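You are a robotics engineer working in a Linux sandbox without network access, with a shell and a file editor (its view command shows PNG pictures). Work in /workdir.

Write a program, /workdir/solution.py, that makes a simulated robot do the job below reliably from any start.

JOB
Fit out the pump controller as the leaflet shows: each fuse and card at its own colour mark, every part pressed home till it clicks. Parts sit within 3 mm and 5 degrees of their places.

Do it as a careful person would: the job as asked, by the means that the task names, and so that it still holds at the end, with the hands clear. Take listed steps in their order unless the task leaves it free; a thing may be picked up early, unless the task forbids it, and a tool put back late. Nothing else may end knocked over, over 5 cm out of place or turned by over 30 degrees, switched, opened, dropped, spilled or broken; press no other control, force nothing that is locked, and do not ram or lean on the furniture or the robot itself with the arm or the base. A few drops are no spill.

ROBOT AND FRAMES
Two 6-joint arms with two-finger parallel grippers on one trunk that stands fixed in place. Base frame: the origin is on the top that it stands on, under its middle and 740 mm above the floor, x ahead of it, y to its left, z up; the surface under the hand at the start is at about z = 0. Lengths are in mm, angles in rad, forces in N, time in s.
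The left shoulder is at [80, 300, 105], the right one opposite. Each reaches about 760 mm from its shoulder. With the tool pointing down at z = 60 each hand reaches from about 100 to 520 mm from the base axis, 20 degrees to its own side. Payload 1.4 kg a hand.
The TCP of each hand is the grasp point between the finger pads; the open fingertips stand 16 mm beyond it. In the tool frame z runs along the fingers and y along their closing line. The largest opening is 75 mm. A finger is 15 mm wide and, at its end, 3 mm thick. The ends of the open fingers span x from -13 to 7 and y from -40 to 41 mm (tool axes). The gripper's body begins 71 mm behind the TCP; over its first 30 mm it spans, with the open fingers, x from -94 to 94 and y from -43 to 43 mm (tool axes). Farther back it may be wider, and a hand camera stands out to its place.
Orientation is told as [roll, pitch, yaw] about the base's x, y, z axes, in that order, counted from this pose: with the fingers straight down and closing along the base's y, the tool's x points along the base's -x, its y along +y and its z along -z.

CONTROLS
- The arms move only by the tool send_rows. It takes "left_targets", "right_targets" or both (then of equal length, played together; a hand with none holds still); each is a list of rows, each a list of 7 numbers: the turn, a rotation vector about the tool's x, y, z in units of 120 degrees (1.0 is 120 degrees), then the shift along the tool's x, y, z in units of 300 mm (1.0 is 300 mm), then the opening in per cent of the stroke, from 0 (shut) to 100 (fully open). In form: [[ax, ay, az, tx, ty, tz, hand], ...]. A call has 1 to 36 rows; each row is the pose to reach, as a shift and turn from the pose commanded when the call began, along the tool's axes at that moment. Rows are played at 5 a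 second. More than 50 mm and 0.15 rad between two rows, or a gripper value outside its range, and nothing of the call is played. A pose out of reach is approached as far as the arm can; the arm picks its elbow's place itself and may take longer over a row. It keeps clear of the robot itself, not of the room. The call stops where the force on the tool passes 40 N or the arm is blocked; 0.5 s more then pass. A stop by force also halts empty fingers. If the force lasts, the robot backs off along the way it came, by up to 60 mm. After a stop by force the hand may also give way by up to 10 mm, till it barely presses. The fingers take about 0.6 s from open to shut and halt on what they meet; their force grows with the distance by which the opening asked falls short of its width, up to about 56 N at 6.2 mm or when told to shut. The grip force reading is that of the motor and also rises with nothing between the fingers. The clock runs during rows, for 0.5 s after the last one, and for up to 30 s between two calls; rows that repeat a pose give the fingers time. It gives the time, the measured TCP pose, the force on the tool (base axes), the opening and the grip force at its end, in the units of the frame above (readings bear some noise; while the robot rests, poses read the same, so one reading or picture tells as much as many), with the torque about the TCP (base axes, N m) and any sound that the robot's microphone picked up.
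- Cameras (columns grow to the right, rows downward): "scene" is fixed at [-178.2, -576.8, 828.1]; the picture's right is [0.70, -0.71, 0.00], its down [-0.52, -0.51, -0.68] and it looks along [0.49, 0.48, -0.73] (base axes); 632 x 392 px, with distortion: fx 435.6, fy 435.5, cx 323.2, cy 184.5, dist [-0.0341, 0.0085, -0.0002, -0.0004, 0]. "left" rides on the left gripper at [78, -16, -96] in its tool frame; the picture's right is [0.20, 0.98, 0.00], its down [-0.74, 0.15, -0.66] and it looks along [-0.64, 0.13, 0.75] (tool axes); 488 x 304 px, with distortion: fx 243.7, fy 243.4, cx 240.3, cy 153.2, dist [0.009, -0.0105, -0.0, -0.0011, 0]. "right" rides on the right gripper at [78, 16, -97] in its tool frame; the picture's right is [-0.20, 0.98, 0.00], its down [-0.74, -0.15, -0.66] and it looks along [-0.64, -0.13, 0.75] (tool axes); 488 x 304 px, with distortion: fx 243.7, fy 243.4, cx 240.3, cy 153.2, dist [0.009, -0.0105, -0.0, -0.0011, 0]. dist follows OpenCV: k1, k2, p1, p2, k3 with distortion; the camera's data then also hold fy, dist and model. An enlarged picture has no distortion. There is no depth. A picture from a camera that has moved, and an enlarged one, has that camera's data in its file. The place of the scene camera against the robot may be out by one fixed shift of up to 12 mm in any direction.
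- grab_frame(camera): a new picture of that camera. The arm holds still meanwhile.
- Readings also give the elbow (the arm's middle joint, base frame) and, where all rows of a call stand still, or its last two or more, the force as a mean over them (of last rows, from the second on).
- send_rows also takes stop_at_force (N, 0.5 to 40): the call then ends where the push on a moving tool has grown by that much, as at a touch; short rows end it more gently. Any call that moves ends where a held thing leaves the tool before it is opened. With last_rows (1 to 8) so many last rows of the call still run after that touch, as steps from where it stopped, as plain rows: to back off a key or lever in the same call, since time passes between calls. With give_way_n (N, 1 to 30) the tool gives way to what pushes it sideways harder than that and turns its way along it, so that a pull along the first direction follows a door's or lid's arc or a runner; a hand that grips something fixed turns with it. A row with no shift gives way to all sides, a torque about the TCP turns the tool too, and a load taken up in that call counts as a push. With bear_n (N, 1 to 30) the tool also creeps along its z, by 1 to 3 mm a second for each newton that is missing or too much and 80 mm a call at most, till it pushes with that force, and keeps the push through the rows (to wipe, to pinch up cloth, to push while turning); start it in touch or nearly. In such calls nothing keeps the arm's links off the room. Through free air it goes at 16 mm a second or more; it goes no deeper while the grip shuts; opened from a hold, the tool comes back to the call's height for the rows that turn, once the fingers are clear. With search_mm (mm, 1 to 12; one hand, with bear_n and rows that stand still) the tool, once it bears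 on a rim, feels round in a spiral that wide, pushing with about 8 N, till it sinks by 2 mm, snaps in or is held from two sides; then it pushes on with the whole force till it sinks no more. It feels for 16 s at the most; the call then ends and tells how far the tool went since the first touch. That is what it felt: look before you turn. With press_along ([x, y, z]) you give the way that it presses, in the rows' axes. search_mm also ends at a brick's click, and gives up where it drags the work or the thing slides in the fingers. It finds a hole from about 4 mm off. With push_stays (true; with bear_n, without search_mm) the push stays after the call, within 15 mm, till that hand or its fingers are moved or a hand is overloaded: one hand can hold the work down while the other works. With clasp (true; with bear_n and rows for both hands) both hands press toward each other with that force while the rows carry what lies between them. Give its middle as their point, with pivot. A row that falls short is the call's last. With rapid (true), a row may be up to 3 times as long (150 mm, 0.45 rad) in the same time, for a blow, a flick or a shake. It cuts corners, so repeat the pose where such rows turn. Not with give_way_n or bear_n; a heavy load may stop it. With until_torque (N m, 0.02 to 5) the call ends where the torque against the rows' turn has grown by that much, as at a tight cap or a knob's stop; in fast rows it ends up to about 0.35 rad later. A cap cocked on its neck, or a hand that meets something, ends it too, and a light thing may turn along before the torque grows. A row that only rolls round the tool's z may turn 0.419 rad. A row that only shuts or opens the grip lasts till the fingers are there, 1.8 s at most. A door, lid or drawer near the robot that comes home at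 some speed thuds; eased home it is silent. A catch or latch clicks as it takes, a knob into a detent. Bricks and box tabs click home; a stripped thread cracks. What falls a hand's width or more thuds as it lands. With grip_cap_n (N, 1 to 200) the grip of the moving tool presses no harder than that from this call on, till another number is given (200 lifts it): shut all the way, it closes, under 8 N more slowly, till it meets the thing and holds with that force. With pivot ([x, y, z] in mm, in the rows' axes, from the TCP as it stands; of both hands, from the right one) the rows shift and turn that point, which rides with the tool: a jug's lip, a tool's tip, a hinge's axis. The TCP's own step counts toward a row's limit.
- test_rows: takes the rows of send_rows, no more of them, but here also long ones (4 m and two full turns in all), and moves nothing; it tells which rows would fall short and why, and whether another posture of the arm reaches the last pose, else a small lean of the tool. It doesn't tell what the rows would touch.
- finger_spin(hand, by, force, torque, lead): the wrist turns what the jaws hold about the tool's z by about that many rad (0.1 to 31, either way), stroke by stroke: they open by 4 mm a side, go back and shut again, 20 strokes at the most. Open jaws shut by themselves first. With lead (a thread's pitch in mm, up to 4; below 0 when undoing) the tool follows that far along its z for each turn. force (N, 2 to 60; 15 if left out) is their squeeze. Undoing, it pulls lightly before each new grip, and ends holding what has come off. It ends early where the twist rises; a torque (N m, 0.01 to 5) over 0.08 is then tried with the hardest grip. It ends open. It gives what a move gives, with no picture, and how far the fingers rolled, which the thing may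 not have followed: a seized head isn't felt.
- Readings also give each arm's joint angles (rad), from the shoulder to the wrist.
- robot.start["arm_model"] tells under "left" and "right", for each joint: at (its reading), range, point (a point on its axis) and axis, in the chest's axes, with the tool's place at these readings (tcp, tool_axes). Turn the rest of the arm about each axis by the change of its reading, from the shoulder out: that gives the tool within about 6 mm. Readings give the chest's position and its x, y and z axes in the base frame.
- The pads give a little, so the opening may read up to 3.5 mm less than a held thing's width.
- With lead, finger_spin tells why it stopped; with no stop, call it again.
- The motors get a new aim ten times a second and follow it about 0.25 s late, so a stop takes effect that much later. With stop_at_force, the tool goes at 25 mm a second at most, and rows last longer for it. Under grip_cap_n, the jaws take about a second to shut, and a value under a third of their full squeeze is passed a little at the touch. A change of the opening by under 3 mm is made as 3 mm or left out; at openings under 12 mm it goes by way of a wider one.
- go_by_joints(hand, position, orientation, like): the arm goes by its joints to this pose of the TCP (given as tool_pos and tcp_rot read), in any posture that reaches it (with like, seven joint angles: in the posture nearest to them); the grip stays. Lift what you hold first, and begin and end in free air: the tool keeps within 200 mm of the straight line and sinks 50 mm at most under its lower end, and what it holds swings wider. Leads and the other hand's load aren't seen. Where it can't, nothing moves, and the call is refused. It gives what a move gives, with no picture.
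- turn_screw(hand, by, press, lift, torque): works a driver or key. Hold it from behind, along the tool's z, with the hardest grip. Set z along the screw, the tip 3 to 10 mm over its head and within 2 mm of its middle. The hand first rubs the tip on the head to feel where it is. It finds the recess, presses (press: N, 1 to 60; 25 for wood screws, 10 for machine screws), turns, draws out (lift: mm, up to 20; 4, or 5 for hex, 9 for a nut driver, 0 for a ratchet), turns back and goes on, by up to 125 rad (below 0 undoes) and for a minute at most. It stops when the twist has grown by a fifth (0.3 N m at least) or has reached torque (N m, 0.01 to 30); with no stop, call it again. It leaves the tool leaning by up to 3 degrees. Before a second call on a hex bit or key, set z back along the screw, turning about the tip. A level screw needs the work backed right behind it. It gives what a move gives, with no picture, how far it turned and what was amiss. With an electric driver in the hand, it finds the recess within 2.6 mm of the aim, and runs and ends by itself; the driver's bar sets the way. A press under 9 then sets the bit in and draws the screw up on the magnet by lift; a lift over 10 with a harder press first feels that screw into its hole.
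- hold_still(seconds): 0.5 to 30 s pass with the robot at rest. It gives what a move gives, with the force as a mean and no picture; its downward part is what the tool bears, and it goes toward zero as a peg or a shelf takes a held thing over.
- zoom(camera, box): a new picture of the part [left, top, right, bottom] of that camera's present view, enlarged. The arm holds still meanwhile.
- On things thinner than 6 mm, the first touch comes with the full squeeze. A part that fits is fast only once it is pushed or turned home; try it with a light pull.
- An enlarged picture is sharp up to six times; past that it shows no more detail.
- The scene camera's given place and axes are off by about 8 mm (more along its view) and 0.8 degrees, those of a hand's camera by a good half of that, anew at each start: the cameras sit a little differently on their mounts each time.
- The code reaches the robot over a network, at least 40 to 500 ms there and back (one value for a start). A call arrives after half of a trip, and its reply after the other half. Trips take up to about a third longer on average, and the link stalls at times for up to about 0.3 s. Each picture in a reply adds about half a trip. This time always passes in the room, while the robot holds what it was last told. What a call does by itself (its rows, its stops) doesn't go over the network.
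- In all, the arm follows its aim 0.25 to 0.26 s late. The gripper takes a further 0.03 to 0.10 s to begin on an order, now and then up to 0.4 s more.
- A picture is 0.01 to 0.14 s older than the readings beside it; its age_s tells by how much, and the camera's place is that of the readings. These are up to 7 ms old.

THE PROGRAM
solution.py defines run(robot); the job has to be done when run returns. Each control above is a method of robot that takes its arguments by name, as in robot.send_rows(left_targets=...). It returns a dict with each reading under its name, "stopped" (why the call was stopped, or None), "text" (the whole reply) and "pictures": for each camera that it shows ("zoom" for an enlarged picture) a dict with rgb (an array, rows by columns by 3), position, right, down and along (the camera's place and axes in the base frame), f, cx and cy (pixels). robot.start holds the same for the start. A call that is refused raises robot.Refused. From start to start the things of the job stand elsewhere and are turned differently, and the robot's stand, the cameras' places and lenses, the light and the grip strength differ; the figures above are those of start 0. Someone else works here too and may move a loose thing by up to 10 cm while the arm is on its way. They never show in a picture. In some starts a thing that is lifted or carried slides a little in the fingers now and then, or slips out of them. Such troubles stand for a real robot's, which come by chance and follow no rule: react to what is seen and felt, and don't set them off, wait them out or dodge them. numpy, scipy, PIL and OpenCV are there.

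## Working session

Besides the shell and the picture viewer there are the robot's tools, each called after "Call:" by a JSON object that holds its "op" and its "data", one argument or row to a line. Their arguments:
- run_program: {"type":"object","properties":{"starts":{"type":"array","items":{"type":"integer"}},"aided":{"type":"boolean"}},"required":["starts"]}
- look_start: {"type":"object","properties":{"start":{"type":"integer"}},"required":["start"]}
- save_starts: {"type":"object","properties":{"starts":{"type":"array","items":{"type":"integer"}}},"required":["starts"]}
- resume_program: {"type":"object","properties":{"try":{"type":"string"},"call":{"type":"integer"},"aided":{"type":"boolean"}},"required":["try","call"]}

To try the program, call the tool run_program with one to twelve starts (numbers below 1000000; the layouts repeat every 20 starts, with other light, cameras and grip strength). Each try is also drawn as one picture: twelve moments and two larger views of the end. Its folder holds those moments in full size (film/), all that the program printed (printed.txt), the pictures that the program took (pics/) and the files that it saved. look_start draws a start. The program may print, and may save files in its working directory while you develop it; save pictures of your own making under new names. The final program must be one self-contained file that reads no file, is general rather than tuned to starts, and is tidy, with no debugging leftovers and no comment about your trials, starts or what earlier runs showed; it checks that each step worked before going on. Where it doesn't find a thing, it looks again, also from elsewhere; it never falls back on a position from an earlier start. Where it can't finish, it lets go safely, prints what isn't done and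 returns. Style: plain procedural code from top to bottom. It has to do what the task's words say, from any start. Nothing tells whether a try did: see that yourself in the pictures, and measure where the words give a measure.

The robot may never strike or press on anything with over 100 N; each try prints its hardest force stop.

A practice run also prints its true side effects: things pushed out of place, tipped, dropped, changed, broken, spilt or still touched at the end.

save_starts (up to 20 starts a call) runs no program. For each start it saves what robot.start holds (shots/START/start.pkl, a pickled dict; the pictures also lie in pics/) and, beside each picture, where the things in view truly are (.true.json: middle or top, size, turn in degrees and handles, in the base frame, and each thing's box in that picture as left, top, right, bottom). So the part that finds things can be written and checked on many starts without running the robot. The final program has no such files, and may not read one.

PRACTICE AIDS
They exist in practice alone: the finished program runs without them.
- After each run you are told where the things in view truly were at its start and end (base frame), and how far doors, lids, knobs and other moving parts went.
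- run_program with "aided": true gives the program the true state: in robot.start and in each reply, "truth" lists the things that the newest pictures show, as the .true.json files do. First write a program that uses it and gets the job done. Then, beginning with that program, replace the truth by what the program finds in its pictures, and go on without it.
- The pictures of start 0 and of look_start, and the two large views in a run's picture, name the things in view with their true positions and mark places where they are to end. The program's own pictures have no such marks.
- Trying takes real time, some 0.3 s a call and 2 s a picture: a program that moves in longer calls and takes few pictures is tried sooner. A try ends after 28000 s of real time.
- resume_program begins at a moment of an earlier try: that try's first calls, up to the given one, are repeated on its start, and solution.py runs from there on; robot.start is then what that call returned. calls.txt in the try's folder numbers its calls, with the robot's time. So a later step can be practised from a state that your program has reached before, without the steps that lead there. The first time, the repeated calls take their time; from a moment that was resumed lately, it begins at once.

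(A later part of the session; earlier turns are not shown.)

```bash
cd /workdir; cat src/f_arm.py src/j_grasp.py
```

```text
# ---------------------------------------------------------------- the arm's kinematics
# Joint angles here: bearing, shoulder, elbow and wrist pitch, wrist swing and roll; all zero for an arm stretched ahead.

SIDES = {"left": 1, "right": -1}
SHOULDER_OUT, SHOULDER_UP, UPPER_ARM, FOREARM, WRIST = 20.0, 105.0, 264.0, 252.2, 74.1
WRIST_IN_TOOL = np.array([-44.0, 0, -166.2])
TIP = np.array([0, 0, 16.0])


def spun(axis, angle):
    R = np.zeros(np.shape(angle) + (3, 3))
    a, b = (axis + 1) % 3, (axis + 2) % 3
    R[..., axis, axis] = 1
    R[..., a, a] = R[..., b, b] = np.cos(angle)
    R[..., b, a], R[..., a, b] = np.sin(angle), -np.sin(angle)
    return R


def linkage(q):
    """Points on the joints, their axes and the tool's pose, from the arm's foot. Takes one posture or many."""
    q = np.moveaxis(q, -1, 0)
    plane = spun(2, q[0])
    upper, fore, link = (plane @ spun(1, pitch) for pitch in np.cumsum(q[1:4], 0))
    shoulder = plane @ (SHOULDER_OUT, 0, SHOULDER_UP)
    elbow = shoulder + UPPER_ARM * upper[..., 0]
    wrist = elbow + FOREARM * fore[..., 0]
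    centre = wrist + WRIST * link[..., 0]
    T = np.zeros(q.shape[1:] + (4, 4))
    T[..., :3, :3] = link @ spun(1, np.pi / 2) @ spun(0, q[4]) @ spun(2, q[5])
    T[..., :3, 3], T[..., 3, 3] = centre - T[..., :3, :3] @ WRIST_IN_TOOL, 1
    axes = plane[..., 2], plane[..., 1], plane[..., 1], plane[..., 1], -link[..., 2], T[..., :3, 2]
    return np.stack([shoulder * EZ, shoulder, elbow, wrist, centre, centre], -2), np.stack(axes, -2), T


def forward(q):
    return linkage(q)[2]


def backward(T):
    """The joint angles for tool poses, elbow up; out of reach, the elbow comes out straight."""
    centre = T[..., :3, 3] + T[..., :3, :3] @ WRIST_IN_TOOL
    bearing = np.arctan2(centre[..., 1], centre[..., 0])
    R = spun(2, -bearing) @ T[..., :3, :3]
    pitch = np.arctan2(-R[..., 2, 2], R[..., 0, 2])
    pitch += 2 * np.pi * (pitch < -2)
    R = spun(1, -pitch - np.pi / 2) @ R
    out = np.hypot(centre[..., 0], centre[..., 1]) - WRIST * np.cos(pitch) - SHOULDER_OUT
    up = centre[..., 2] + WRIST * np.sin(pitch) - SHOULDER_UP
    elbow = np.arccos(np.clip((out ** 2 + up ** 2 - UPPER_ARM ** 2 - FOREARM ** 2) / (2 * UPPER_ARM * FOREARM), -1, 1))
    shoulder = -np.arctan2(up, out) - np.arctan2(FOREARM * np.sin(elbow), UPPER_ARM + FOREARM * np.cos(elbow))
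    shoulder -= 2 * np.pi * (shoulder > 1)
    swing, roll = np.arctan2(-R[..., 1, 2], R[..., 2, 2]), np.arctan2(-R[..., 0, 1], R[..., 0, 0])
    return np.stack([bearing, shoulder, elbow, pitch - shoulder - elbow, swing, roll], -1)


def gravity_torques(q):
    """The torques (N m) that the weights of the wrist and the hand put on the joints."""
    points, axes, T = linkage(q)
    masses = (((points[..., 1, :] + points[..., 2, :]) / 2, 1.0, 2), ((points[..., 2, :] + points[..., 3, :]) / 2, 0.8, 3),
              (points[..., 4, :], 0.75, 4), (T[..., :3, :] @ (-40, 0, -85, 1), 0.7, 6))
    return sum((np.cross(place[..., None, :] - points, -9.81e-3 * mass * EZ) * axes).sum(-1) * (np.arange(6) < moved_by)
               for place, mass, moved_by in masses)


# ---------------------------------------------------------------- what the readings really mean
# A Kalman filter per arm learns, from its camera's pictures: the foot's place (0:6), joint offsets (6:12), sag under
# the arm's weight (12:18), the camera's mount (18:24) and what is left over near the present posture (24:30).

FIRST_DOUBT = np.r_[np.array([0.6, 0.6, 1.5]) * DEG, 20, 20, 4, np.array([0.7, 0.7, 0.7, 2.5, 2.5, 2.5]) * DEG,
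                    np.array([0.001, 0.05, 0.05, 0.6, 0.4, 0.001]) * DEG, [0.5 * DEG] * 3, [5] * 3, [0.18 * DEG] * 3, [0.6] * 3]
LEFT_OVER = slice(24, 30)
PLAY = np.r_[0, 0, 0.01 * DEG, 0.06, 0.06, 0, np.array([0.08, 0, 0, 0, 0.04, 0.04]) * DEG, np.zeros(18)]
KIT_SLIP = np.r_[0, 0, 0.2 * DEG, 1.5, 1.5, np.zeros(25)]


def read_pose(reply, name):
    return pose(Rotation.from_euler("xyz", reply[name + "_tcp_rot"]).as_matrix() @ DOWN, reply[name + "_tool_pos"])


def camera_pose(picture):
    axes = Rotation.from_matrix(np.array([picture["right"], picture["down"], picture["along"]]).T).as_matrix()
    return pose(axes, picture["position"])


def new_arm(name, start, stand):
    foot = shift(60, 300 * SIDES[name], 0)
    arm = dict(name=name, foot=foot, stand=stand, base=stand @ foot, state=np.zeros(30), doubt=np.diag(FIRST_DOUBT ** 2),
               mount=inverse(read_pose(start, name)) @ camera_pose(start["pictures"][name]),
               opening=FULL_OPENING, part=None, hues=[], fixes=0, misses=0)
    take_reading(arm, start)
    arm["fixed_at"] = arm["q"]
    return arm


def take_reading(arm, reply):
    arm.update(q=backward(inverse(arm["foot"]) @ read_pose(reply, arm["name"])), width=reply[arm["name"] + "_width"])


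def nearness(arm, q):
    return np.exp(-0.5 * np.sum((q - arm["fixed_at"]) ** 2, -1) / 0.45 ** 2)


def base_pose(arm, state):
    return arm["base"] @ pose(turn(state[:3]), state[3:6])


def tool_pose(arm, q=None, state=None):
    q, state = arm["q"] if q is None else q, arm["state"] if state is None else state
    T = base_pose(arm, state) @ forward(q + state[6:12] + state[12:18] * gravity_torques(q))
    return nudge(T, state[LEFT_OVER] * nearness(arm, q), TIP) if q.ndim == 1 else T


def mount_pose(arm, state=None):
    return nudge(np.eye(4), (arm["state"] if state is None else state)[18:24], TIP) @ arm["mount"]


def posture(arm, T):
    """The joint readings at which the tool truly has these poses."""
    state = arm["state"]
    true = backward(inverse(base_pose(arm, state)) @ T)
    q = true - state[6:12] - state[12:18] * gravity_torques(true - state[6:12])
    return q + true - backward(inverse(base_pose(arm, state)) @ tool_pose(arm, q)) if q.ndim == 1 else q


def forget(arm):
    """Let the local remainder fade with the way that the arm has gone; the kit may have crept and the joints have play."""
    keep = np.ones(30)
    keep[LEFT_OVER] = 0.985 * nearness(arm, arm["q"])
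    arm["state"], arm["fixed_at"] = arm["state"] * keep, arm["q"]
    arm["doubt"] = arm["doubt"] * np.outer(keep, keep) + np.diag((1 - keep ** 2) * FIRST_DOUBT ** 2 + PLAY ** 2)


def sensitivity(arm, seen, pivot):
    """A pose that depends on the filter's state, and how it moves with that state."""
    T = seen(arm["state"])
    moves = inverse(T) @ np.array([seen(arm["state"] + step) for step in np.diag(FIRST_DOUBT * 1e-3)])
    return T, np.c_[turn_vector(moves), moves[:, :3] @ np.r_[pivot, 1] - pivot].T / (FIRST_DOUBT * 1e-3)


def learn(arm, seen, pivot, fit):
    """Take in a pose that was fitted with the filter's own forecast as its prior."""
    for last in (False, False, True):
        T, H = sensitivity(arm, seen, pivot)
        prior = np.linalg.inv(H @ arm["doubt"] @ H.T)
        gain = arm["doubt"] @ H.T @ prior
        arm["state"] = arm["state"] + gain @ departure(T, fit["T"], pivot)
        if last:
            arm["doubt"] = arm["doubt"] - gain @ (np.linalg.inv(prior) - np.linalg.inv(prior + fit["info"])) @ gain.T
# ---------------------------------------------------------------- ways to hold a part
# A grasp is the tool's pose in the part's frame, with the width between the pads and a measure of how firm it is.

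PIN_MARGIN, LEDGE_MARGIN = (1.2, 1.2, 0), 2.0


def section(model, axis):
    """Points across a part, where it begins and ends there along an axis, whether those faces may be gripped, and their spacing."""
    step = max(0.8, model["size"].max() / 45)
    lo, hi = model["lo"][model["hard"]], model["hi"][model["hard"]]
    sturdy = (lo[:, 2] >= 0) | (model["kind"] == "plug")
    if axis == 2:
        lo[sturdy & (np.abs(lo[:, 2]) < 2.5), 2] = 0
    counts = np.where(np.arange(3) == axis, 1, np.round(model["size"] / step)).astype(int)
    ticks = [middle + ((np.arange(n) + 0.5) / n - 0.5) * size for middle, size, n in zip(model["middle"], model["size"], counts)]
    points = np.stack(np.meshgrid(*ticks), -1).reshape(-1, 3) * (np.arange(3) != axis)
    swell = np.maximum(step - (hi - lo), 0) / 2 + np.outer(~sturdy, PIN_MARGIN)
    inside = np.delete((points[:, None] > lo - swell) & (points[:, None] < hi + swell), axis, 2).all(2)
    begin, end = np.where(inside, lo[:, axis], 1e3), np.where(inside, hi[:, axis], -1e3)
    keep = inside.any(1)
    return points[keep], begin.min(1)[keep], end.max(1)[keep], (sturdy[begin.argmin(1)] & sturdy[end.argmax(1)])[keep], step


def pad_contacts(model, cut, axes, places, margin):
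    """For a tool that is turned one way, at several places: the width that it shuts to, where it touches and how firmly."""
    points, begin, end, sturdy, step = cut
    flat = (points @ axes)[:, ::2]
    dx, dz = flat[:, 0] - places[:, :1], flat[:, 1] - places[:, 2:]
    back, front, _ = finger_section(dz)
    inside = np.minimum(np.minimum((dx - back) * 0.75, front - dx), 16 - dz)
    low = np.where(inside > -margin, begin, 1e3).min(1)
    high = np.where(inside > -margin, end, -1e3).max(1)
    touch = (inside > 0.6) & (dz > -3) & sturdy & (begin < low[:, None] + 0.45) & (end > high[:, None] - 0.45)
    share = touch / np.maximum(touch.sum(1, keepdims=True), 1)
    contact = share @ points + np.abs(axes[:, 1]) * ((low + high) / 2)[:, None]
    scatter = np.einsum("nk,ki,kj->nij", share, flat, flat, optimize=True) - (share @ flat)[:, None] * (share @ flat)[..., None]
    narrow = np.sqrt(12 * np.maximum(np.linalg.eigvalsh(scatter)[:, 0], 0) + step ** 2)
    lever = np.linalg.norm(contact - model["middle"], axis=1) / np.linalg.norm(model["size"])
    firm = (np.minimum(touch.sum(1) * step ** 2 / 70, 1) * np.minimum(narrow / 4.5, 1)) ** 0.5 * (1 - 0.4 * lever)
    return dict(width=high - low, contact=contact, firm=firm)


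@functools.lru_cache(None)
def grasps(kind):
    model, found = next(model for model in MODELS.values() if model["kind"] == kind), []
    for axis in range(3):
        cut = section(model, axis)
        for sign, angle in itertools.product((-1, 1), range(0, 360, 15)):
            closing = np.eye(3)[axis] * sign
            ahead = turn(closing * angle * DEG) @ np.eye(3)[axis - 1]
            axes = np.array([np.cross(closing, ahead), closing, ahead]).T
            x, _, z = (cut[0] @ axes).T
            sideways = np.linspace(x.min() - 1, x.max() + 1, 9) - 1
            depths = z.min() - 16 + np.arange(2.4, min(np.ptp(z) + 5, 25), 0.5)
            places = np.array(list(itertools.product(sideways, [0], depths)))
            table = pad_contacts(model, cut, axes, places, LEDGE_MARGIN)
            table["T"] = np.array([pose(axes, place) for place in places @ axes.T + table["contact"] * np.abs(closing)])
            deepest = (np.abs(np.roll(table["width"], -1) - table["width"]) > 0.9) | (np.roll(table["firm"], -1) < 0.1)
            found.append(some(table, (table["firm"] > 0.25) & (deepest | (np.arange(len(places)) % len(depths) % (1 if np.ptp(z) < 8 else 3) == 0))))
    return {key: np.concatenate([table[key] for table in found]).astype(np.float32) for key in found[0]}


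def held_grasp(arm):
    """The grasp that an arm has on its part, as a table of one."""
    model, T = arm["part"]["model"], inverse(arm["in_hand"])
    axis = np.abs(T[:3, 1]).argmax()
    closing = np.eye(3)[axis] * np.sign(T[axis, 1])
    axes = turn(np.cross(T[:3, 1], closing)) @ T[:3, :3]
    table = pad_contacts(model, section(model, axis), axes, T[None, :3, 3] @ axes, -0.6)
    return dict(table, T=T[None], width=np.array([arm["width"] + 0.8]))


RELIEF_SPAN = 130
HAND_DISTANCE = np.linalg.norm(HAND_SKIN * (1, 0, 1) - TIP, axis=1)


def relief(things, place):
    """The heights round a place on a 1 mm grid, in layers that are widened by 0, 1, 2 ... mm."""
    far, side = 20000.0, 2 * RELIEF_SPAN + 1
    camera = pose(DOWN, (place[0], place[1], far))
    x, y = np.mgrid[-RELIEF_SPAN:RELIEF_SPAN + 1, -RELIEF_SPAN:RELIEF_SPAN + 1].reshape(2, -1)
    hits = [cast(dict(f=far, c=np.zeros(2)), placed(things, camera), chunk) for chunk in np.array_split(np.c_[-x, y] * 1.0, 12)]
    layers = [np.maximum(far - np.concatenate([hit["depth"] for hit in hits]), 0).reshape(side, side).astype(np.float32)]
    for radius in range(22):
        layers.append(cv2.dilate(layers[-1], cv2.getStructuringElement((cv2.MORPH_RECT, cv2.MORPH_CROSS)[radius % 3 > 0], (3, 3))))
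    return dict(layers=np.array(layers), corner=np.asarray(place[:2]) - RELIEF_SPAN)


def elbow_room(heights, tools, shut, wide):
    """For tool poses: by how many mm (up to 5) the hand may stray sideways as it comes in and shuts; -1 if it collides."""
    room = np.full(len(tools), 5)
    extra = np.clip((HAND_DISTANCE - 15) * 0.17, 0, 17).astype(int)
    lift = 0.2 + 0.07 * np.maximum(HAND_DISTANCE - 8, 0)
    for width, back in ((wide, 0), (shut, 0), ((shut + wide) / 2, 0), (wide, 9), (wide, 22)):
        live = np.flatnonzero(room >= 0)
        points = apply(tools[live], hand_points(width[live]) - back * EZ)
        i, j = np.moveaxis(np.clip(points[..., :2] - heights["corner"] + 0.5, 0, 2 * RELIEF_SPAN).astype(int), -1, 0)
        above = points[..., 2] - lift
        free = sum((above > heights["layers"][extra + radius, i, j]).all(1).astype(int) for radius in range(6))
        room[live] = np.minimum(room[live], free - 1)
    return room
```

```bash
cd /workdir; cat src/l_plan.py src/z_main.py
```

```text
# ---------------------------------------------------------------- planning
# A plan is a chain of grasps by alternate arms: the first takes the part up, the last presses it home.

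STAND_OFF, OPEN_BY, LET_GO_BY = 30.0, 9.0, 5.0
ROOM_COST = np.array([2.5, 1.1, 0.5, 0.2, 0.05, 0, np.inf])
FOOT = solid(block("hidden", 0, 0, 80, 204, 0, 10) + block("hidden", 0, 0, 70, 70, 0, 50))


def holder_of(job, part):
    return next((arm for arm in job["arms"].values() if arm["part"] is part), None)


def surroundings(job, part, place):
    feet = [(FOOT, job["stand"] @ arm["foot"]) for arm in job["arms"].values()]
    return relief([(KIT, np.eye(4)), (STAND_MASK, job["stand"])] + feet + other_parts(job, part), place)


def reach_costs(arm, tools, before, wide):
    """How awkward it is for an arm to come to tool poses from others, with its fingers so wide open; infinite where it cannot."""
    q = np.array([posture(arm, tools), posture(arm, before)])
    room, cost = np.minimum(joint_room(q[0]), joint_room(q[1]) + 0.03), np.full(len(tools), np.inf)
    ok = room > 0.04
    free, own = room_gap(arm, q[0, ok]) - 8, own_gap(arm, q[:, ok], np.broadcast_to(wide, len(tools))[ok]).min(0) - 5
    cost[ok] = np.where((free > 0) & (own > 0), 0.04 / room[ok] + np.exp(-np.abs(free) / 8) + 5 * np.exp(-np.abs(own) / 9), np.inf)
    return cost


def solo_costs(job, arm, tools, before, wide):
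    """The same for an arm that comes down from travelling height, while the other one is tucked in as well as it can be."""
    cost, other = reach_costs(arm, tools, before, wide), other_arm(job, arm)
    ok = np.flatnonzero(np.isfinite(cost))
    q = np.clip(posture(arm, np.array([tools[ok], shift(0, 0, 65) @ tools[ok]])), LOWEST, HIGHEST)
    apart = room_gap(arm, q[1]) + 9
    near = np.linalg.norm(tools[ok, :2, 3] - other["base"][:2, 3], axis=1) < 260
    apart[near] = np.minimum(apart[near], np.max([arms_gap(arm, q[:, near], other, place).min(0) for place in parking_places(other)], 0))
    cost[ok] += np.where(apart > 12, np.exp(-np.abs(apart - 12) / 12), np.inf)
    return cost


def grudge(part, hand, table, task):
    """The cost of grasps like those that have failed at a task before."""
    return sum(1.5 * (name == hand and failed_at == task) * (np.einsum("nij,ij->n", table["T"][:, :3, :3], T[:3, :3]) > 2.75)
               for failed_at, name, T in part["failures"])


def with_room(heights, table, tools, costs, open_by):
    """Add to the arms' costs what the lack of room round the hand is worth."""
    ok = np.isfinite(np.min(list(costs.values()), 0))
    room = np.full(len(ok), -1)
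    room[ok] = elbow_room(heights, tools[ok], table["width"][ok], table["width"][ok] + open_by)
    return {name: cost + ROOM_COST[room] for name, cost in costs.items()}, room


def pick_stages(job, part, table):
    """For each arm: the grasps with which it can take up a lying part, with their costs."""
    table = some(table, table["T"][:, :3, 2] @ part["T"][2, :3] < -0.62)
    tools = part["T"] @ table["T"]
    own = (np.arccos(np.clip(-tools[:, 2, 2], -1, 1)) / (40 * DEG)) ** 2 + 2.5 * (1 - table["firm"])
    costs = {name: own + solo_costs(job, arm, tools, tools @ shift(0, 0, -STAND_OFF), table["width"] + 11) + grudge(part, name, table, "pick")
             for name, arm in job["arms"].items()}
    costs, room = with_room(surroundings(job, part, apply(part["T"], part["model"]["middle"])), table, tools, costs, 6)
    return {name: some(dict(table, cost=cost, room=room), np.isfinite(cost)) for name, cost in costs.items()}


def seat_stages(job, part, seat, heights, table, margin):
    """For each arm: the grasps with which it can press a part home, with their costs and the seats that go with them."""
    table = some(table, table["T"][:, 2, 2] < -0.75)
    aside = np.linalg.norm(np.cross(table["contact"] * (1, 1, 0), table["T"][:, :3, 1]), axis=1)
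    own = (np.arccos(np.clip(-table["T"][:, 2, 2], -1, 1)) / (24 * DEG)) ** 2 + 3.5 * (1 - table["firm"]) + (aside / 5) ** 2
    own[table["firm"] < 0.25] = np.inf
    far = {name: (max(np.linalg.norm((seat - arm["base"])[:2, 3]) - 440, 0) / 55) ** 2 for name, arm in job["arms"].items()}
    found, twins = [], seat @ np.array(part["model"]["twins"])
    for twin in twins:
        tools = twin @ table["T"]
        costs = {name: own + far[name] + solo_costs(job, arm, tools, shift(0, 0, 25) @ tools, table["width"]) + grudge(part, name, table, "seat")
                 for name, arm in job["arms"].items()}
        found.append(with_room(heights, table, shift(0, 0, -margin) @ tools, costs, LET_GO_BY)[0])
    costs = {name: np.array([each[name] for each in found]) for name in SIDES}
    return {name: some(dict(table, cost=cost.min(0), seat=twins[cost.argmin(0)]), np.isfinite(cost.min(0))) for name, cost in costs.items()}


def meeting_costs(first, second, middle, barred):
    """For each pair of grasps: how awkward it is for two hands to hold a part with them at once."""
    relative = np.float32(inverse(second["T"])[None] @ first["T"][:, None])
    ok = (relative[..., 2, 2] < 0.6) & (relative[..., 2, 2] > -0.9)
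    for R in barred:
        ok &= np.einsum("abij,ij->ab", relative[..., :3, :3], R) < 2.85
    i, j = np.nonzero(ok)
    clear = np.full(len(i), 9.0)
    for near, far in ((0, 8), (8, 16), (16, 35), (35, 999)):
        chosen = (HAND_DISTANCE >= near) & (HAND_DISTANCE < far)
        for swapped in (False, True):
            widths = (first["width"][i, None], second["width"][j, None])[::-1 if swapped else 1]
            sweep = (widths[0] + OPEN_BY * (HAND_SKIN[chosen, 1] != 0))[..., None].astype(np.float32)
            points = apply(inverse(relative[i, j]) if swapped else relative[i, j], HAND_SKIN[chosen] + HAND_SPREAD[chosen] * sweep / 2)
            gaps = (hand_gap if far > 35 else finger_gap)(points, widths[1], widths[1] + OPEN_BY)
            clear = np.minimum(clear, (gaps - 0.06 * HAND_DISTANCE[chosen]).min(1))
            i, j, clear = i[clear > 0.8], j[clear > 0.8], clear[clear > 0.8]
    bodies = np.linalg.norm(apply(relative[i, j], HAND_BALLS[1:8])[:, :, None] - HAND_BALLS[1:8], axis=-1) - BALL_RADII[12:19, None] - BALL_RADII[12:19]
    clear = np.minimum(clear, (bodies.min((1, 2)) - 18) / 2)
    i, j, clear = i[clear > 0.8], j[clear > 0.8], clear[clear > 0.8]
    eyes = second["T"][j, :3] @ (78, 0, -96 - STAND_OFF, 1)
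    sight = apply(inverse(first["T"][i]), middle + unit(eyes - middle)[:, None] * np.array([[12], [25], [50], [85]]))
    hidden = hand_gap(sight, first["width"][i, None], first["width"][i, None]).min(1) < 2
    costs = np.full(ok.shape, np.inf)
    costs[i, j] = 1 + 3 * np.exp((0.8 - clear) / 1.3) + 0.8 * hidden + np.minimum(relative[i, j, 2, 2], 0) ** 2
    return costs


def meeting_place(job, holds, middle):
    """A pose of the part in the air at which two arms can hold it with their grasps, or None."""
    chance, best = job["chance"], None
    for count in (9000, 400):
        P = np.tile(np.eye(4), (count, 1, 1))
        if best is None:
            P[:, :3, :3] = Rotation.from_quat(chance.normal(size=(count, 4))).as_matrix()
            P[:, :3, 3] = apply(job["stand"], chance.uniform((160, -110, 95), (300, 110, 220), (count, 3)))
        else:
            P[1:, :3, :3] = Rotation.from_rotvec(chance.normal(0, 0.15, (count - 1, 3))).as_matrix()
            P[1:, :3, 3] = chance.normal(0, 18, (count - 1, 3))
            P = best @ P
        cost = P[:, 2, 3] / 90 + np.maximum(P[:, 0, 3] + 130, 0) / 80 + np.maximum(-170 - P[:, 0, 3], 0) / 20
        for arm, grasp in holds:
            tools = P @ shift(-middle) @ grasp["T"]
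            cost = cost + 2 * reach_costs(arm, tools, tools @ shift(0, 0, -STAND_OFF - 25), grasp["width"] + OPEN_BY)
            low = (tools[:, 2, :3] @ hand_points(grasp["width"] + OPEN_BY).T).min(1) + tools[:, 2, 3]
            keep = np.isfinite(cost) & (np.minimum(low, P[:, 2, 3] - 15) > TRAVEL_HEIGHT + 4)
            P, cost = P[keep], cost[keep]
        apart = arms_gap(*(item for arm, grasp in holds for item in (arm, posture(arm, P @ shift(-middle) @ grasp["T"]))))
        if not (apart > 8).any():
            return None
        best = P[np.where(apart > 8, cost + np.exp(-np.abs(apart - 8) / 8), np.inf).argmin()]
    return best @ shift(-middle)


def cheapest_chain(stages, picks, middle, barred):
    """The cheapest way through some of the grasps of each stage."""
    total, links = stages[0][1]["cost"][picks[0]], []
    for k in range(1, len(stages)):
        live = np.flatnonzero(np.isfinite(total))
        if len(live) == 0:
            return np.inf, None
        costs = meeting_costs(some(stages[k - 1][1], picks[k - 1][live]), some(stages[k][1], picks[k]), middle, barred[stages[k][0]])
        costs += total[live, None]
        links.append(live[costs.argmin(0)])
        total = costs.min(0) + stages[k][1]["cost"][picks[k]]
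    chain = [total.argmin()]
    for link in links[::-1]:
        chain.insert(0, link[chain[0]])
    return total.min(), [pick[i] for pick, i in zip(picks, chain)]


def find_chain(job, stages, middle, limit):
    """A cheap chain through the stages whose handovers the arms can reach, as its cost and steps; None if over the limit."""
    def drawn(table, count):
        return np.argsort(table["cost"] - 0.8 * job["chance"].gumbel(size=len(table["cost"])))[:count]

    barred = {name: [] for name in SIDES}
    for _ in range(5):
        picks = [drawn(table, 70 if k in (0, len(stages) - 1) else 700 // len(stages)) for k, (_, table) in enumerate(stages)]
        cost, chain = cheapest_chain(stages, picks, middle, barred)
        if not np.isfinite(cost):
            continue
        for k in list(range(len(stages)))[::-1] * 2:
            picks = [np.r_[i, drawn(table, 1200 if n == k else 2)] for n, (i, (_, table)) in enumerate(zip(chain, stages))]
            cost, chain = cheapest_chain(stages, picks, middle, barred)
        if cost > limit:
            return None
        steps = [dict(some(table, i), arm=job["arms"][name]) for (name, table), i in zip(stages, chain)]
        for giver, taker in zip(steps, steps[1:]):
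            taker["meeting"] = meeting_place(job, [(giver["arm"], giver), (taker["arm"], taker)], middle)
            if taker["meeting"] is None:
                barred[taker["arm"]["name"]].append((inverse(taker["T"]) @ giver["T"])[:3, :3])
                break
        else:
            return cost, steps
    return None


def make_plan(job, part, seat):
    """The cheapest chain of grasps from where a part lies or is held to its seat, or None."""
    model, holder = part["model"], holder_of(job, part)
    table, heights = grasps(model["kind"]), surroundings(job, part, seat[:3, 3])
    ends = seat_stages(job, part, seat, heights, table, 1.2)
    between = dict(table, cost=2.5 * (1 - table["firm"]))
    starts = {holder["name"]: dict(held_grasp(holder), cost=np.zeros(1))} if holder else pick_stages(job, part, table)
    best = np.inf, None
    for (name, start), (margin, extra) in itertools.product(starts.items(), ((0, 0), (-1.5, 4)) if holder else ((1.2, 0),)):
        direct = seat_stages(job, part, seat, heights, dict(start, first=start["cost"] + extra), margin)[name]
        if len(direct["cost"]) and (direct["cost"] + direct["first"]).min() < best[0]:
            i = (direct["cost"] + direct["first"]).argmin()
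            best = direct["cost"][i] + direct["first"][i], [dict(some(direct, i), arm=job["arms"][name])]
    for handovers, (name, start) in itertools.product((1, 2, 3), starts.items()):
        names = [name, other_arm(job, job["arms"][name])["name"]] * 2
        takers = zip(names[1:], [between] * (handovers - 1) + [ends[names[handovers]]])
        stages = [(name, start)] + [(taker, dict(each, cost=each["cost"] + grudge(part, taker, each, "take"))) for taker, each in takers]
        if all(len(table["cost"]) for _, table in stages) and sum(table["cost"].min() for _, table in stages) + 1.6 * handovers < best[0]:
            best = find_chain(job, stages, model["middle"], best[0]) or best
    note("plan", part["name"], best[0], *[(step["arm"]["name"], "xyz"[np.abs(step["T"][:3, 1]).argmax()], round(float(step["firm"]), 2), round(float(step["cost"]), 1)) for step in best[1] or []])
    return best[1]


def any_pick(job, part):
    """The easiest way to take a part up, wherever it may lead; None if there is none."""
    steps = [dict(some(table, table["cost"].argmin()), arm=job["arms"][name])
             for name, table in pick_stages(job, part, grasps(part["model"]["kind"])).items() if len(table["cost"])]
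    return min(steps, key=lambda step: step["cost"], default=None)
# ---------------------------------------------------------------- the job

TRIES = 14


def free_seats(job, part):
    taken = [other["T"][:3, 3] for other in job["parts"] if other["home"] and other["name"] == part["name"]]
    return [seat for seat in seats(part["name"]) if all(np.linalg.norm(seat[:3, 3] - place) > 5 for place in taken)]


def carry_home(job, part, seat):
    """Bring a held part to its seat, through as many hands as it takes. If that fails, it is laid down."""
    for _ in range(12):
        arm = holder_of(job, part)
        seen = arm and (look_in_hand(job, arm, 1.5) or park(job, arm) and look_in_hand(job, arm, 2))
        plan = seen and (make_plan(job, part, seat) or make_plan(job, part, seat))
        if not plan:
            break
        if len(plan) > 1:
            hand_over(job, part, plan[0], plan[1])
        elif insert(job, part, plan[0]):
            return
        else:
            blame(part, "seat", plan[0])
            park(job, other_arm(job, arm))
            break
    if holder_of(job, part):
        put_down(job, holder_of(job, part))


def try_part(job, part):
    """One try at fitting a part, from wherever it lies now."""
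    job["at_hand"] = part
    part["tries"] += 1
    note("TRY", part["name"], part["tries"])
    if not holder_of(job, part) and not find_part(job, part):
        part["tries"] += 2
        return
    free = free_seats(job, part)
    if not holder_of(job, part) and not any(stands_in(part["model"], part["T"], seat) for seat in free):
        plan = make_plan(job, part, free[0]) or make_plan(job, part, free[0])
        step = plan[0] if plan else any_pick(job, part)
        stuck = step is None or (step["room"] < 1 or step["cost"] > 6.5) and part["tries"] % 2 or part["tries"] % 5 == 0
        if stuck and shove(job, part) or not (step and pick(job, part, step)):
            return
    if holder_of(job, part):
        carry_home(job, part, free[0])
    for seat in free:
        if not part["home"] and not holder_of(job, part) and part["T"] is not None and stands_in(part["model"], part["T"], seat):
            press_top(job, part, seat)
    note("RESULT", part["name"], part["home"])


def fit_parts(job):
    """Go through the leaflet's steps. Within a step, what lies on top goes first and what gave trouble goes last."""
    def rank(part):
        return part["tries"], 0 if part["T"] is None else -apply(part["T"], part["model"]["middle"])[2]

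    for kind in dict.fromkeys(MODELS[name]["kind"] for name in ORDER):
        if kind == "cooler" and not job["parts"][ORDER.index("processor")]["home"]:
            continue
        while waiting := [part for part in job["parts"] if part["model"]["kind"] == kind and not part["home"] and part["tries"] < TRIES]:
            try_part(job, min(waiting, key=rank))


def run(robot):
    job = new_job(robot)
    if not calibrate(job):
        print("Not done: the controller was not found; nothing was touched.")
        return
    spots = bench_spots()
    spot_parts(job, sweep(job, spots[(np.abs(spots[:, :2]) > (70, 130)).any(1)], 2))
    fit_parts(job)
    for arm in job["arms"].values():
        if arm["part"] is not None:
            put_down(job, arm)
        park(job, arm)
    left = [part["name"] for part in job["parts"] if not part["home"]]
    print("Not fitted: " + ", ".join(left) if left else "All parts are fitted.")
```

```bash
cd /workdir; cat src/m_work.py
```

```text
# ---------------------------------------------------------------- taking up, handing over and putting down

def span_of(model):
    return np.linalg.norm(model["size"]) * 1.05 + 8


def doubt_of(angle, distance):
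    return np.linalg.inv(information(angle, distance))


def follow_part(view, model, T, doubt, wider):
    """Track a part; if that fails or it has gone far, try with more doubt."""
    fit = track(view, model, T, doubt)
    step = departure(T, fit["seen"], model["middle"])
    if fit["support"] < 0.38 or fit["colour"] < 0.8 or step @ np.linalg.solve(doubt, step) > 9:
        second = track(view, model, T, wider)
        if second["score"] > fit["score"] - 0.03 * abs(fit["score"]):
            fit = second
    snap("track", view, model, fit["seen"])
    return fit


def made_out(fit):
    return fit["count"] > 10 and (fit["support"] > 0.42 and fit["colour"] > -1.2 or fit["support"] > 0.22 and fit["colour"] > 0.2)


def outlined(fit):
    """For a part that is known to be in a hand, where the light may spoil its colours, a good outline will do."""
    return made_out(fit) or fit["count"] > 10 and fit["support"] > 0.48


def clamped(arm):
    """The held part's pose in the tool's frame, laid flat between the pads."""
    T, axis, contact = arm["in_hand"], arm["closing"], arm["contact"]
    T = about(apply(T, contact), np.cross(T[:3, axis] * np.sign(T[1, axis]), EY)) @ T
    return shift(0, -apply(T, contact)[1], 0) @ T


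def grip(job, arm, part, T, step):
    """Shut the fingers on a part that has this pose; if they catch on something wider, once more a little less deep.

    False, with the fingers open again, if the width tells of a miss."""
    opening = arm["opening"]
    for last in (False, True):
        tool = tool_pose(arm)
        set_fingers(job, arm, 0)
        note("shut", arm["width"], step["width"])
        excess = arm["width"] + 0.8 - step["width"]
        if arm["width"] > 0.3 and abs(excess) < 1.7:
            arm.update(part=part, in_hand=inverse(tool) @ T, closing=np.abs(step["T"][:3, 1]).argmax(), contact=step["contact"], held_width=arm["width"])
            arm["in_hand"] = clamped(arm)
            return True
        set_fingers(job, arm, opening)
        if last or excess < 0 or not creep(job, arm, T @ step["T"] @ shift(0, 0, -1.3), (7,)):
            return False


def look_in_hand(job, arm, slack):
    """Measure how a part sits in the hand, where it may have slid by about so many mm. False if it is gone or cannot be made out."""
    part = arm["part"]
    if part is None:
        return False
    model, arm["in_hand"] = part["model"], clamped(arm)
    T, to_part = part_pose(job, part), np.kron(np.eye(2), arm["in_hand"][:3, :3].T)
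    view = photograph(job, arm, apply(T, model["middle"]), span_of(model) + 2 * slack, [part], fix=False)
    doubts = [to_part @ np.diag(np.square([1.2 * DEG, 3.5 * mm * DEG, 1.2 * DEG, mm, 0.5, mm])) @ to_part.T for mm in (slack, 4)]
    fit = follow_part(view, model, T, *doubts)
    note("in hand", fit["support"], fit["colour"], fit["count"], to_part.T @ departure(T, fit["T"], model["middle"]) / ([DEG] * 3 + [1] * 3), arm["width"] - arm["held_width"])
    arm.update(in_hand=inverse(tool_pose(arm)) @ fit["T"], hand_doubt=fit["doubt"])
    return (outlined(fit) or fit["count"] <= 10) and abs(arm["width"] - arm["held_width"]) < 2.5


def blame(part, task, step):
    part["failures"].append((task, step["arm"]["name"], step["T"]))


def work_loose(job, arm):
    """Rock a held part that sticks, pulling a little harder each time. False, with the fingers open, if it stays."""
    low, up = tool_pose(arm)[2, 3], tool_pose(arm)[2, :3]
    for _ in range(8):
        send(job, arm, [pose(turn(angle * DEG * EX), 6 * up) for angle in (4, 8, 8, 0, -8, -8, 0, 8, 8, 0, -8, -8, 0)])
        note("rocked", tool_pose(arm)[2, 3] - low)
        if arm["part"] is None or tool_pose(arm)[2, 3] > low + 20:
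            return True
    let_go(job, arm, 12)
    return False


def pick(job, part, step):
    """Take a part up. A last look from just above tells whether it still lies as it did."""
    arm, model = step["arm"], part["model"]
    park(job, other_arm(job, arm))
    if not travel(job, arm, posture(arm, part["T"] @ step["T"] @ shift(0, 0, -STAND_OFF)), step["width"] + 6 + step["room"]):
        note("no way to pick")
        blame(part, "pick", step)
        return False
    before = part["T"]
    view = photograph(job, arm, part["place"], span_of(model) + 35, [part])
    fit = follow_part(view, model, before, doubt_of(2, 1.2 if view["fixed"] else 2.5), doubt_of(7, 4))
    note("before pick", fit["support"], fit["colour"], departure(before, fit["T"], model["middle"]) / ([DEG] * 3 + [1] * 3))
    if not made_out(fit) or fit["colour"] < -0.35:
        part["doubts"] += 1
        if part["doubts"] > 1:
            blame(part, "pick", step)
        return False
    settle(part, fit["T"], view["camera"][:3, 3])
    goal = part["T"] @ step["T"]
    distance, angle = gap(before, part["T"], model["middle"])
    if distance > 6 or angle > 10:
        return False
    tips = apply(goal, hand_points(step["width"])[HAND_SKIN[:, 2] > 10])
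    clearance = (tips[:, 2] - ground(tips)).min()
    goal = shift(0, 0, -0.6 - min(clearance, 0) if -3 < clearance < 1.5 else 0) @ goal
    note("pick", arm["name"], step["room"], clearance, goal[:3, 2], goal[:3, 3])
    held = creep(job, arm, goal, (26, 14, 6)) and grip(job, arm, part, part["T"], step)
    if not rise(job, arm, 40) and held:
        held = work_loose(job, arm)
    if not held:
        blame(part, "pick", step)
    return held


def hand_over(job, part, giving, taking):
    """Pass a part to the other hand. False if the giver still has it, or nobody."""
    giver, taker, model = giving["arm"], taking["arm"], part["model"]
    planned = giver["in_hand"]
    if not (travel(job, giver, posture(giver, taking["meeting"] @ inverse(planned))) and look_in_hand(job, giver, 1)):
        return False
    if max(np.divide(gap(inverse(planned), inverse(giver["in_hand"]), TIP), (2.2, 6))) > 1:
        return False
    goal = part_pose(job, part) @ taking["T"]
    if not travel(job, taker, posture(taker, goal @ shift(0, 0, -STAND_OFF - 22)), taking["width"] + OPEN_BY) or giver["part"] is None:
        note("no way to take")
        blame(part, "take", taking)
        return False
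    T, held = part_pose(job, part), False
    glide(job, taker, T @ taking["T"] @ shift(0, 0, -STAND_OFF))
    view = photograph(job, taker, apply(T, model["middle"]), span_of(model) + 18, [part], fix=False)
    fit = follow_part(view, model, T, giver["hand_doubt"] + doubt_of(1.2, 2), doubt_of(4, 4.5))
    note("to take", fit["support"], fit["colour"], fit["count"], np.kron(np.eye(2), T[:3, :3]) @ departure(T, fit["T"], model["middle"]) / ([DEG] * 3 + [1] * 3))
    if outlined(fit):
        giver_was = tool_pose(giver)
        if creep(job, taker, fit["T"] @ taking["T"], (26, 14, 6)) and giver["part"] is part:
            note("giver pushed", *gap(giver_was, tool_pose(giver), TIP))
            held = grip(job, taker, part, tool_pose(giver) @ inverse(giver_was) @ fit["T"], taking)
    leaver = giver if held else taker
    if held:
        giver["part"] = None
        set_fingers(job, giver, giver["held_width"] + 0.8 + OPEN_BY)
    else:
        blame(part, "take", taking)
    glide(job, leaver, tool_pose(leaver) @ shift(0, 0, -STAND_OFF - 22), pace=0.2)
    park(job, leaver)
    return held


def put_down(job, arm):
    """Lay the held part on a free place, on one of its faces if the hand allows."""
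    part, spots = arm["part"], bench_spots() * (1, 1, 0)
    model, size = part["model"], np.linalg.norm(part["model"]["size"]) / 2
    raised_boxes = some(GROUND, GROUND["hi"][:, 2] > MAT_TOP + 1)
    free = box_gap(spots[:, None] + 10 * EZ, raised_boxes["lo"], raised_boxes["hi"]).min(1)
    for other, T in other_parts(job, part):
        free = np.minimum(free, np.linalg.norm(spots[:, None, :2] - apply(T, other["skin"])[:, :2], axis=2).min(1))
    rim = np.abs(box_gap(spots + 4 * EZ, GROUND["lo"][0] - 1e3 * EZ, GROUND["hi"][0] + 1e3 * EZ))
    out = np.linalg.norm(spots - arm["base"][:3, 3], axis=1)
    cost = 3 * np.exp(np.minimum((size + 5 - np.minimum(free, rim + 12)) / 10, 9)) + np.abs(out - 310) / 60 + np.abs(spots[:, 1]) / 400
    cost += 1.5 * (ground(spots) < 1) + 3 * np.exp((-225 - spots[:, 0]) / 30)
    turns = [facing(side * axis).T for axis in np.eye(3) for side in (1, -1)] + [DOWN @ arm["in_hand"][:3, :3]]
    options = []
    for spot, (k, R), yaw in itertools.product(np.argsort(cost)[:8], enumerate(turns), range(0, 360, 30)):
        T = pose(turn(yaw * DEG * EZ) @ R, spots[spot]) @ shift(-model["middle"])
        tool = T @ inverse(arm["in_hand"])
        floor, lowest = ground(spots[spot:spot + 1])[0], lowest_point(arm, tool)
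        drop = apply(T, model["skin"])[:, 2].min() - lowest
        if tool[2, 2] < -0.6:
            options.append((cost[spot] + drop / 3 + 2 * (1 + tool[2, 2]) + (k == 6), shift(0, 0, floor - lowest + 0.5) @ tool))
    tools = np.array([tool for _, tool in options])
    costs = np.array([cost for cost, _ in options]) + solo_costs(job, arm, tools, shift(0, 0, 35) @ tools, arm["width"] + 12)
    for i in np.argsort(costs)[:15:3]:
        if arm["part"] is part and np.isfinite(costs[i]) and travel(job, arm, posture(arm, shift(0, 0, 25) @ tools[i])):
            glance(job, arm)
            glide(job, arm, shift(0, 0, 8) @ tools[i])
            glide(job, arm, tools[i])
            let_go(job, arm, 12)
            note("put down", part["name"], part["place"], i)
            return True
    return arm["part"] is None


def let_go(job, arm, by):
    part = arm["part"]
    if part is not None:
        T = part_pose(job, part)
        part.update(T=T, place=apply(T, part["model"]["middle"]))
        arm["part"] = None
    set_fingers(job, arm, arm["held_width"] + 0.8 + by)
    rise(job, arm, 45)


def awkwardness(job, place):
    """How hard it is to take up a part at a place: near an arm's foot, far from both, or at the bench's edge."""
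    local = apply(inverse(job["stand"]), place)
    out = min(np.linalg.norm((local - arm["foot"][:3, 3])[:2]) for arm in job["arms"].values())
    return 14 * np.exp((80 - out) / 28) + np.exp((out - 520) / 30) + np.exp((80 - local[0]) / 15)


def shoves(job, part):
    """Ways to push a lying part with the shut fingers to where it is easier to take: tool poses, moves and costs.

    The hand may lean sideways, or over the part like a rake."""
    middle, points = part["place"], apply(part["T"], part["model"]["skin"])
    heights = surroundings(job, part, middle)

    def crowding(move, radii):
        i, j = np.clip(points[:, :2] + move[:2] - heights["corner"] + 0.5, 0, 2 * RELIEF_SPAN).astype(int).T
        return np.mean([heights["layers"][radius, i, j] > points[:, 2] + 1 for radius in radii])

    tools, moves, costs = [], [], []
    for angle, lean, rake, side in itertools.product(range(0, 360, 15), (0, 20, -20), (0, 20, 34), (0, 180)):
        way = turn(angle * DEG * EZ) @ EX
        faced = points[np.abs((points - middle) @ np.cross(EZ, way)) < 7 + rake / 6]
        overhang = np.maximum(faced[:, 2] - points[:, 2].min() - 1.5, 0) * np.tan(1.2 * rake * DEG)
        tip = (middle + way * (((faced - middle) @ way - overhang).min() - 6)) * (1, 1, 0)
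        tip[2] = max(ground(tip + way * np.arange(0, 12.0, 2)[:, None]).max() + 1.2, points[:, 2].min() + 1) + 0.1 * abs(lean) + 0.03 * rake
        if tip[2] > faced[:, 2].max() - 1.8:
            continue
        axes = turn(rake * DEG * np.cross(EZ, way)) @ turn(lean * DEG * way) @ turn((angle + 90 + side) * DEG * EZ) @ DOWN
        askew = 1 - np.abs(way @ part["T"][:3, :3]).max()
        for length in (8, 14, 21, 30):
            worse = awkwardness(job, middle + way * length) - awkwardness(job, middle)
            if worse > 0.3 or max(crowding(way * length, [0]), crowding(way * length / 2, [0])) > crowding(0 * way, [0]) + 0.01:
                break
            tools.append(pose(axes, tip) @ shift(-1.5, 0, -16))
            moves.append(way * (length + 4))
            costs.append(20 * crowding(way * length, range(2, 15, 3)) + worse + (length + abs(lean) + rake) / 40 + 2 * askew)
    tools, moves, shut = np.reshape(tools, (-1, 4, 4)), np.reshape(moves, (-1, 3)), np.zeros(len(tools))
    room = np.full(len(tools), 5)
    for share in (0, 0.35, 0.7, 1):
        ends = tools.copy()
        ends[:, :3, 3] += share * moves
        room = np.minimum(room, elbow_room(heights, ends, shut, shut))
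    costs = costs + ROOM_COST[room] + job["chance"].uniform(0, 0.4, len(tools))
    return tools, moves, {name: costs + solo_costs(job, arm, tools, tools @ shift(0, 0, -STAND_OFF), 0) + reach_costs(arm, ends, ends, 0)
                          + grudge(part, name, dict(T=tools), "shove") for name, arm in job["arms"].items()}


def shove(job, part):
    """Push a lying part away from whatever leaves no room for the hand. False if there is no way to.

    The joints' lag lets the fingertips dip on the way in or out, so they aim a little higher."""
    tools, moves, costs = shoves(job, part)
    arm = job["arms"][min(costs, key=lambda name: costs[name].min(initial=np.inf))]
    if not np.isfinite(costs[arm["name"]]).any():
        return False
    tool, move, gone = tools[costs[arm["name"]].argmin()], moves[costs[arm["name"]].argmin()], 0
    note("shove", part["name"], arm["name"], costs[arm["name"]].min(), move, tool[:3, 2])
    park(job, other_arm(job, arm))
    if travel(job, arm, posture(arm, tool @ shift(0, 0, -STAND_OFF)), 0):
        glance(job, arm, part["place"], 110)
        if creep(job, arm, tool, (26, 14, 6)):
            start, lift = tool_pose(arm), 2 * abs(unit(move) @ unit((tool - arm["base"])[:3, 3]))
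            path = np.array([posture(arm, shift(move * share + lift * EZ) @ start) for share in np.linspace(0, 1, 9)[1:]])
            send(job, arm, inverse(forward(arm["q"])) @ forward(path), stop_at_force=13)
            gone = (tool_pose(arm) - start)[:3, 3] @ unit(move)
            part["T"] = shift(unit(move) * max(gone - 3, 0)) @ part["T"]
            note("shoved", gone)
        rise(job, arm, 40)
    if gone < 0.4 * np.linalg.norm(move):
        blame(part, "shove", dict(arm=arm, T=tool))
    return True
```

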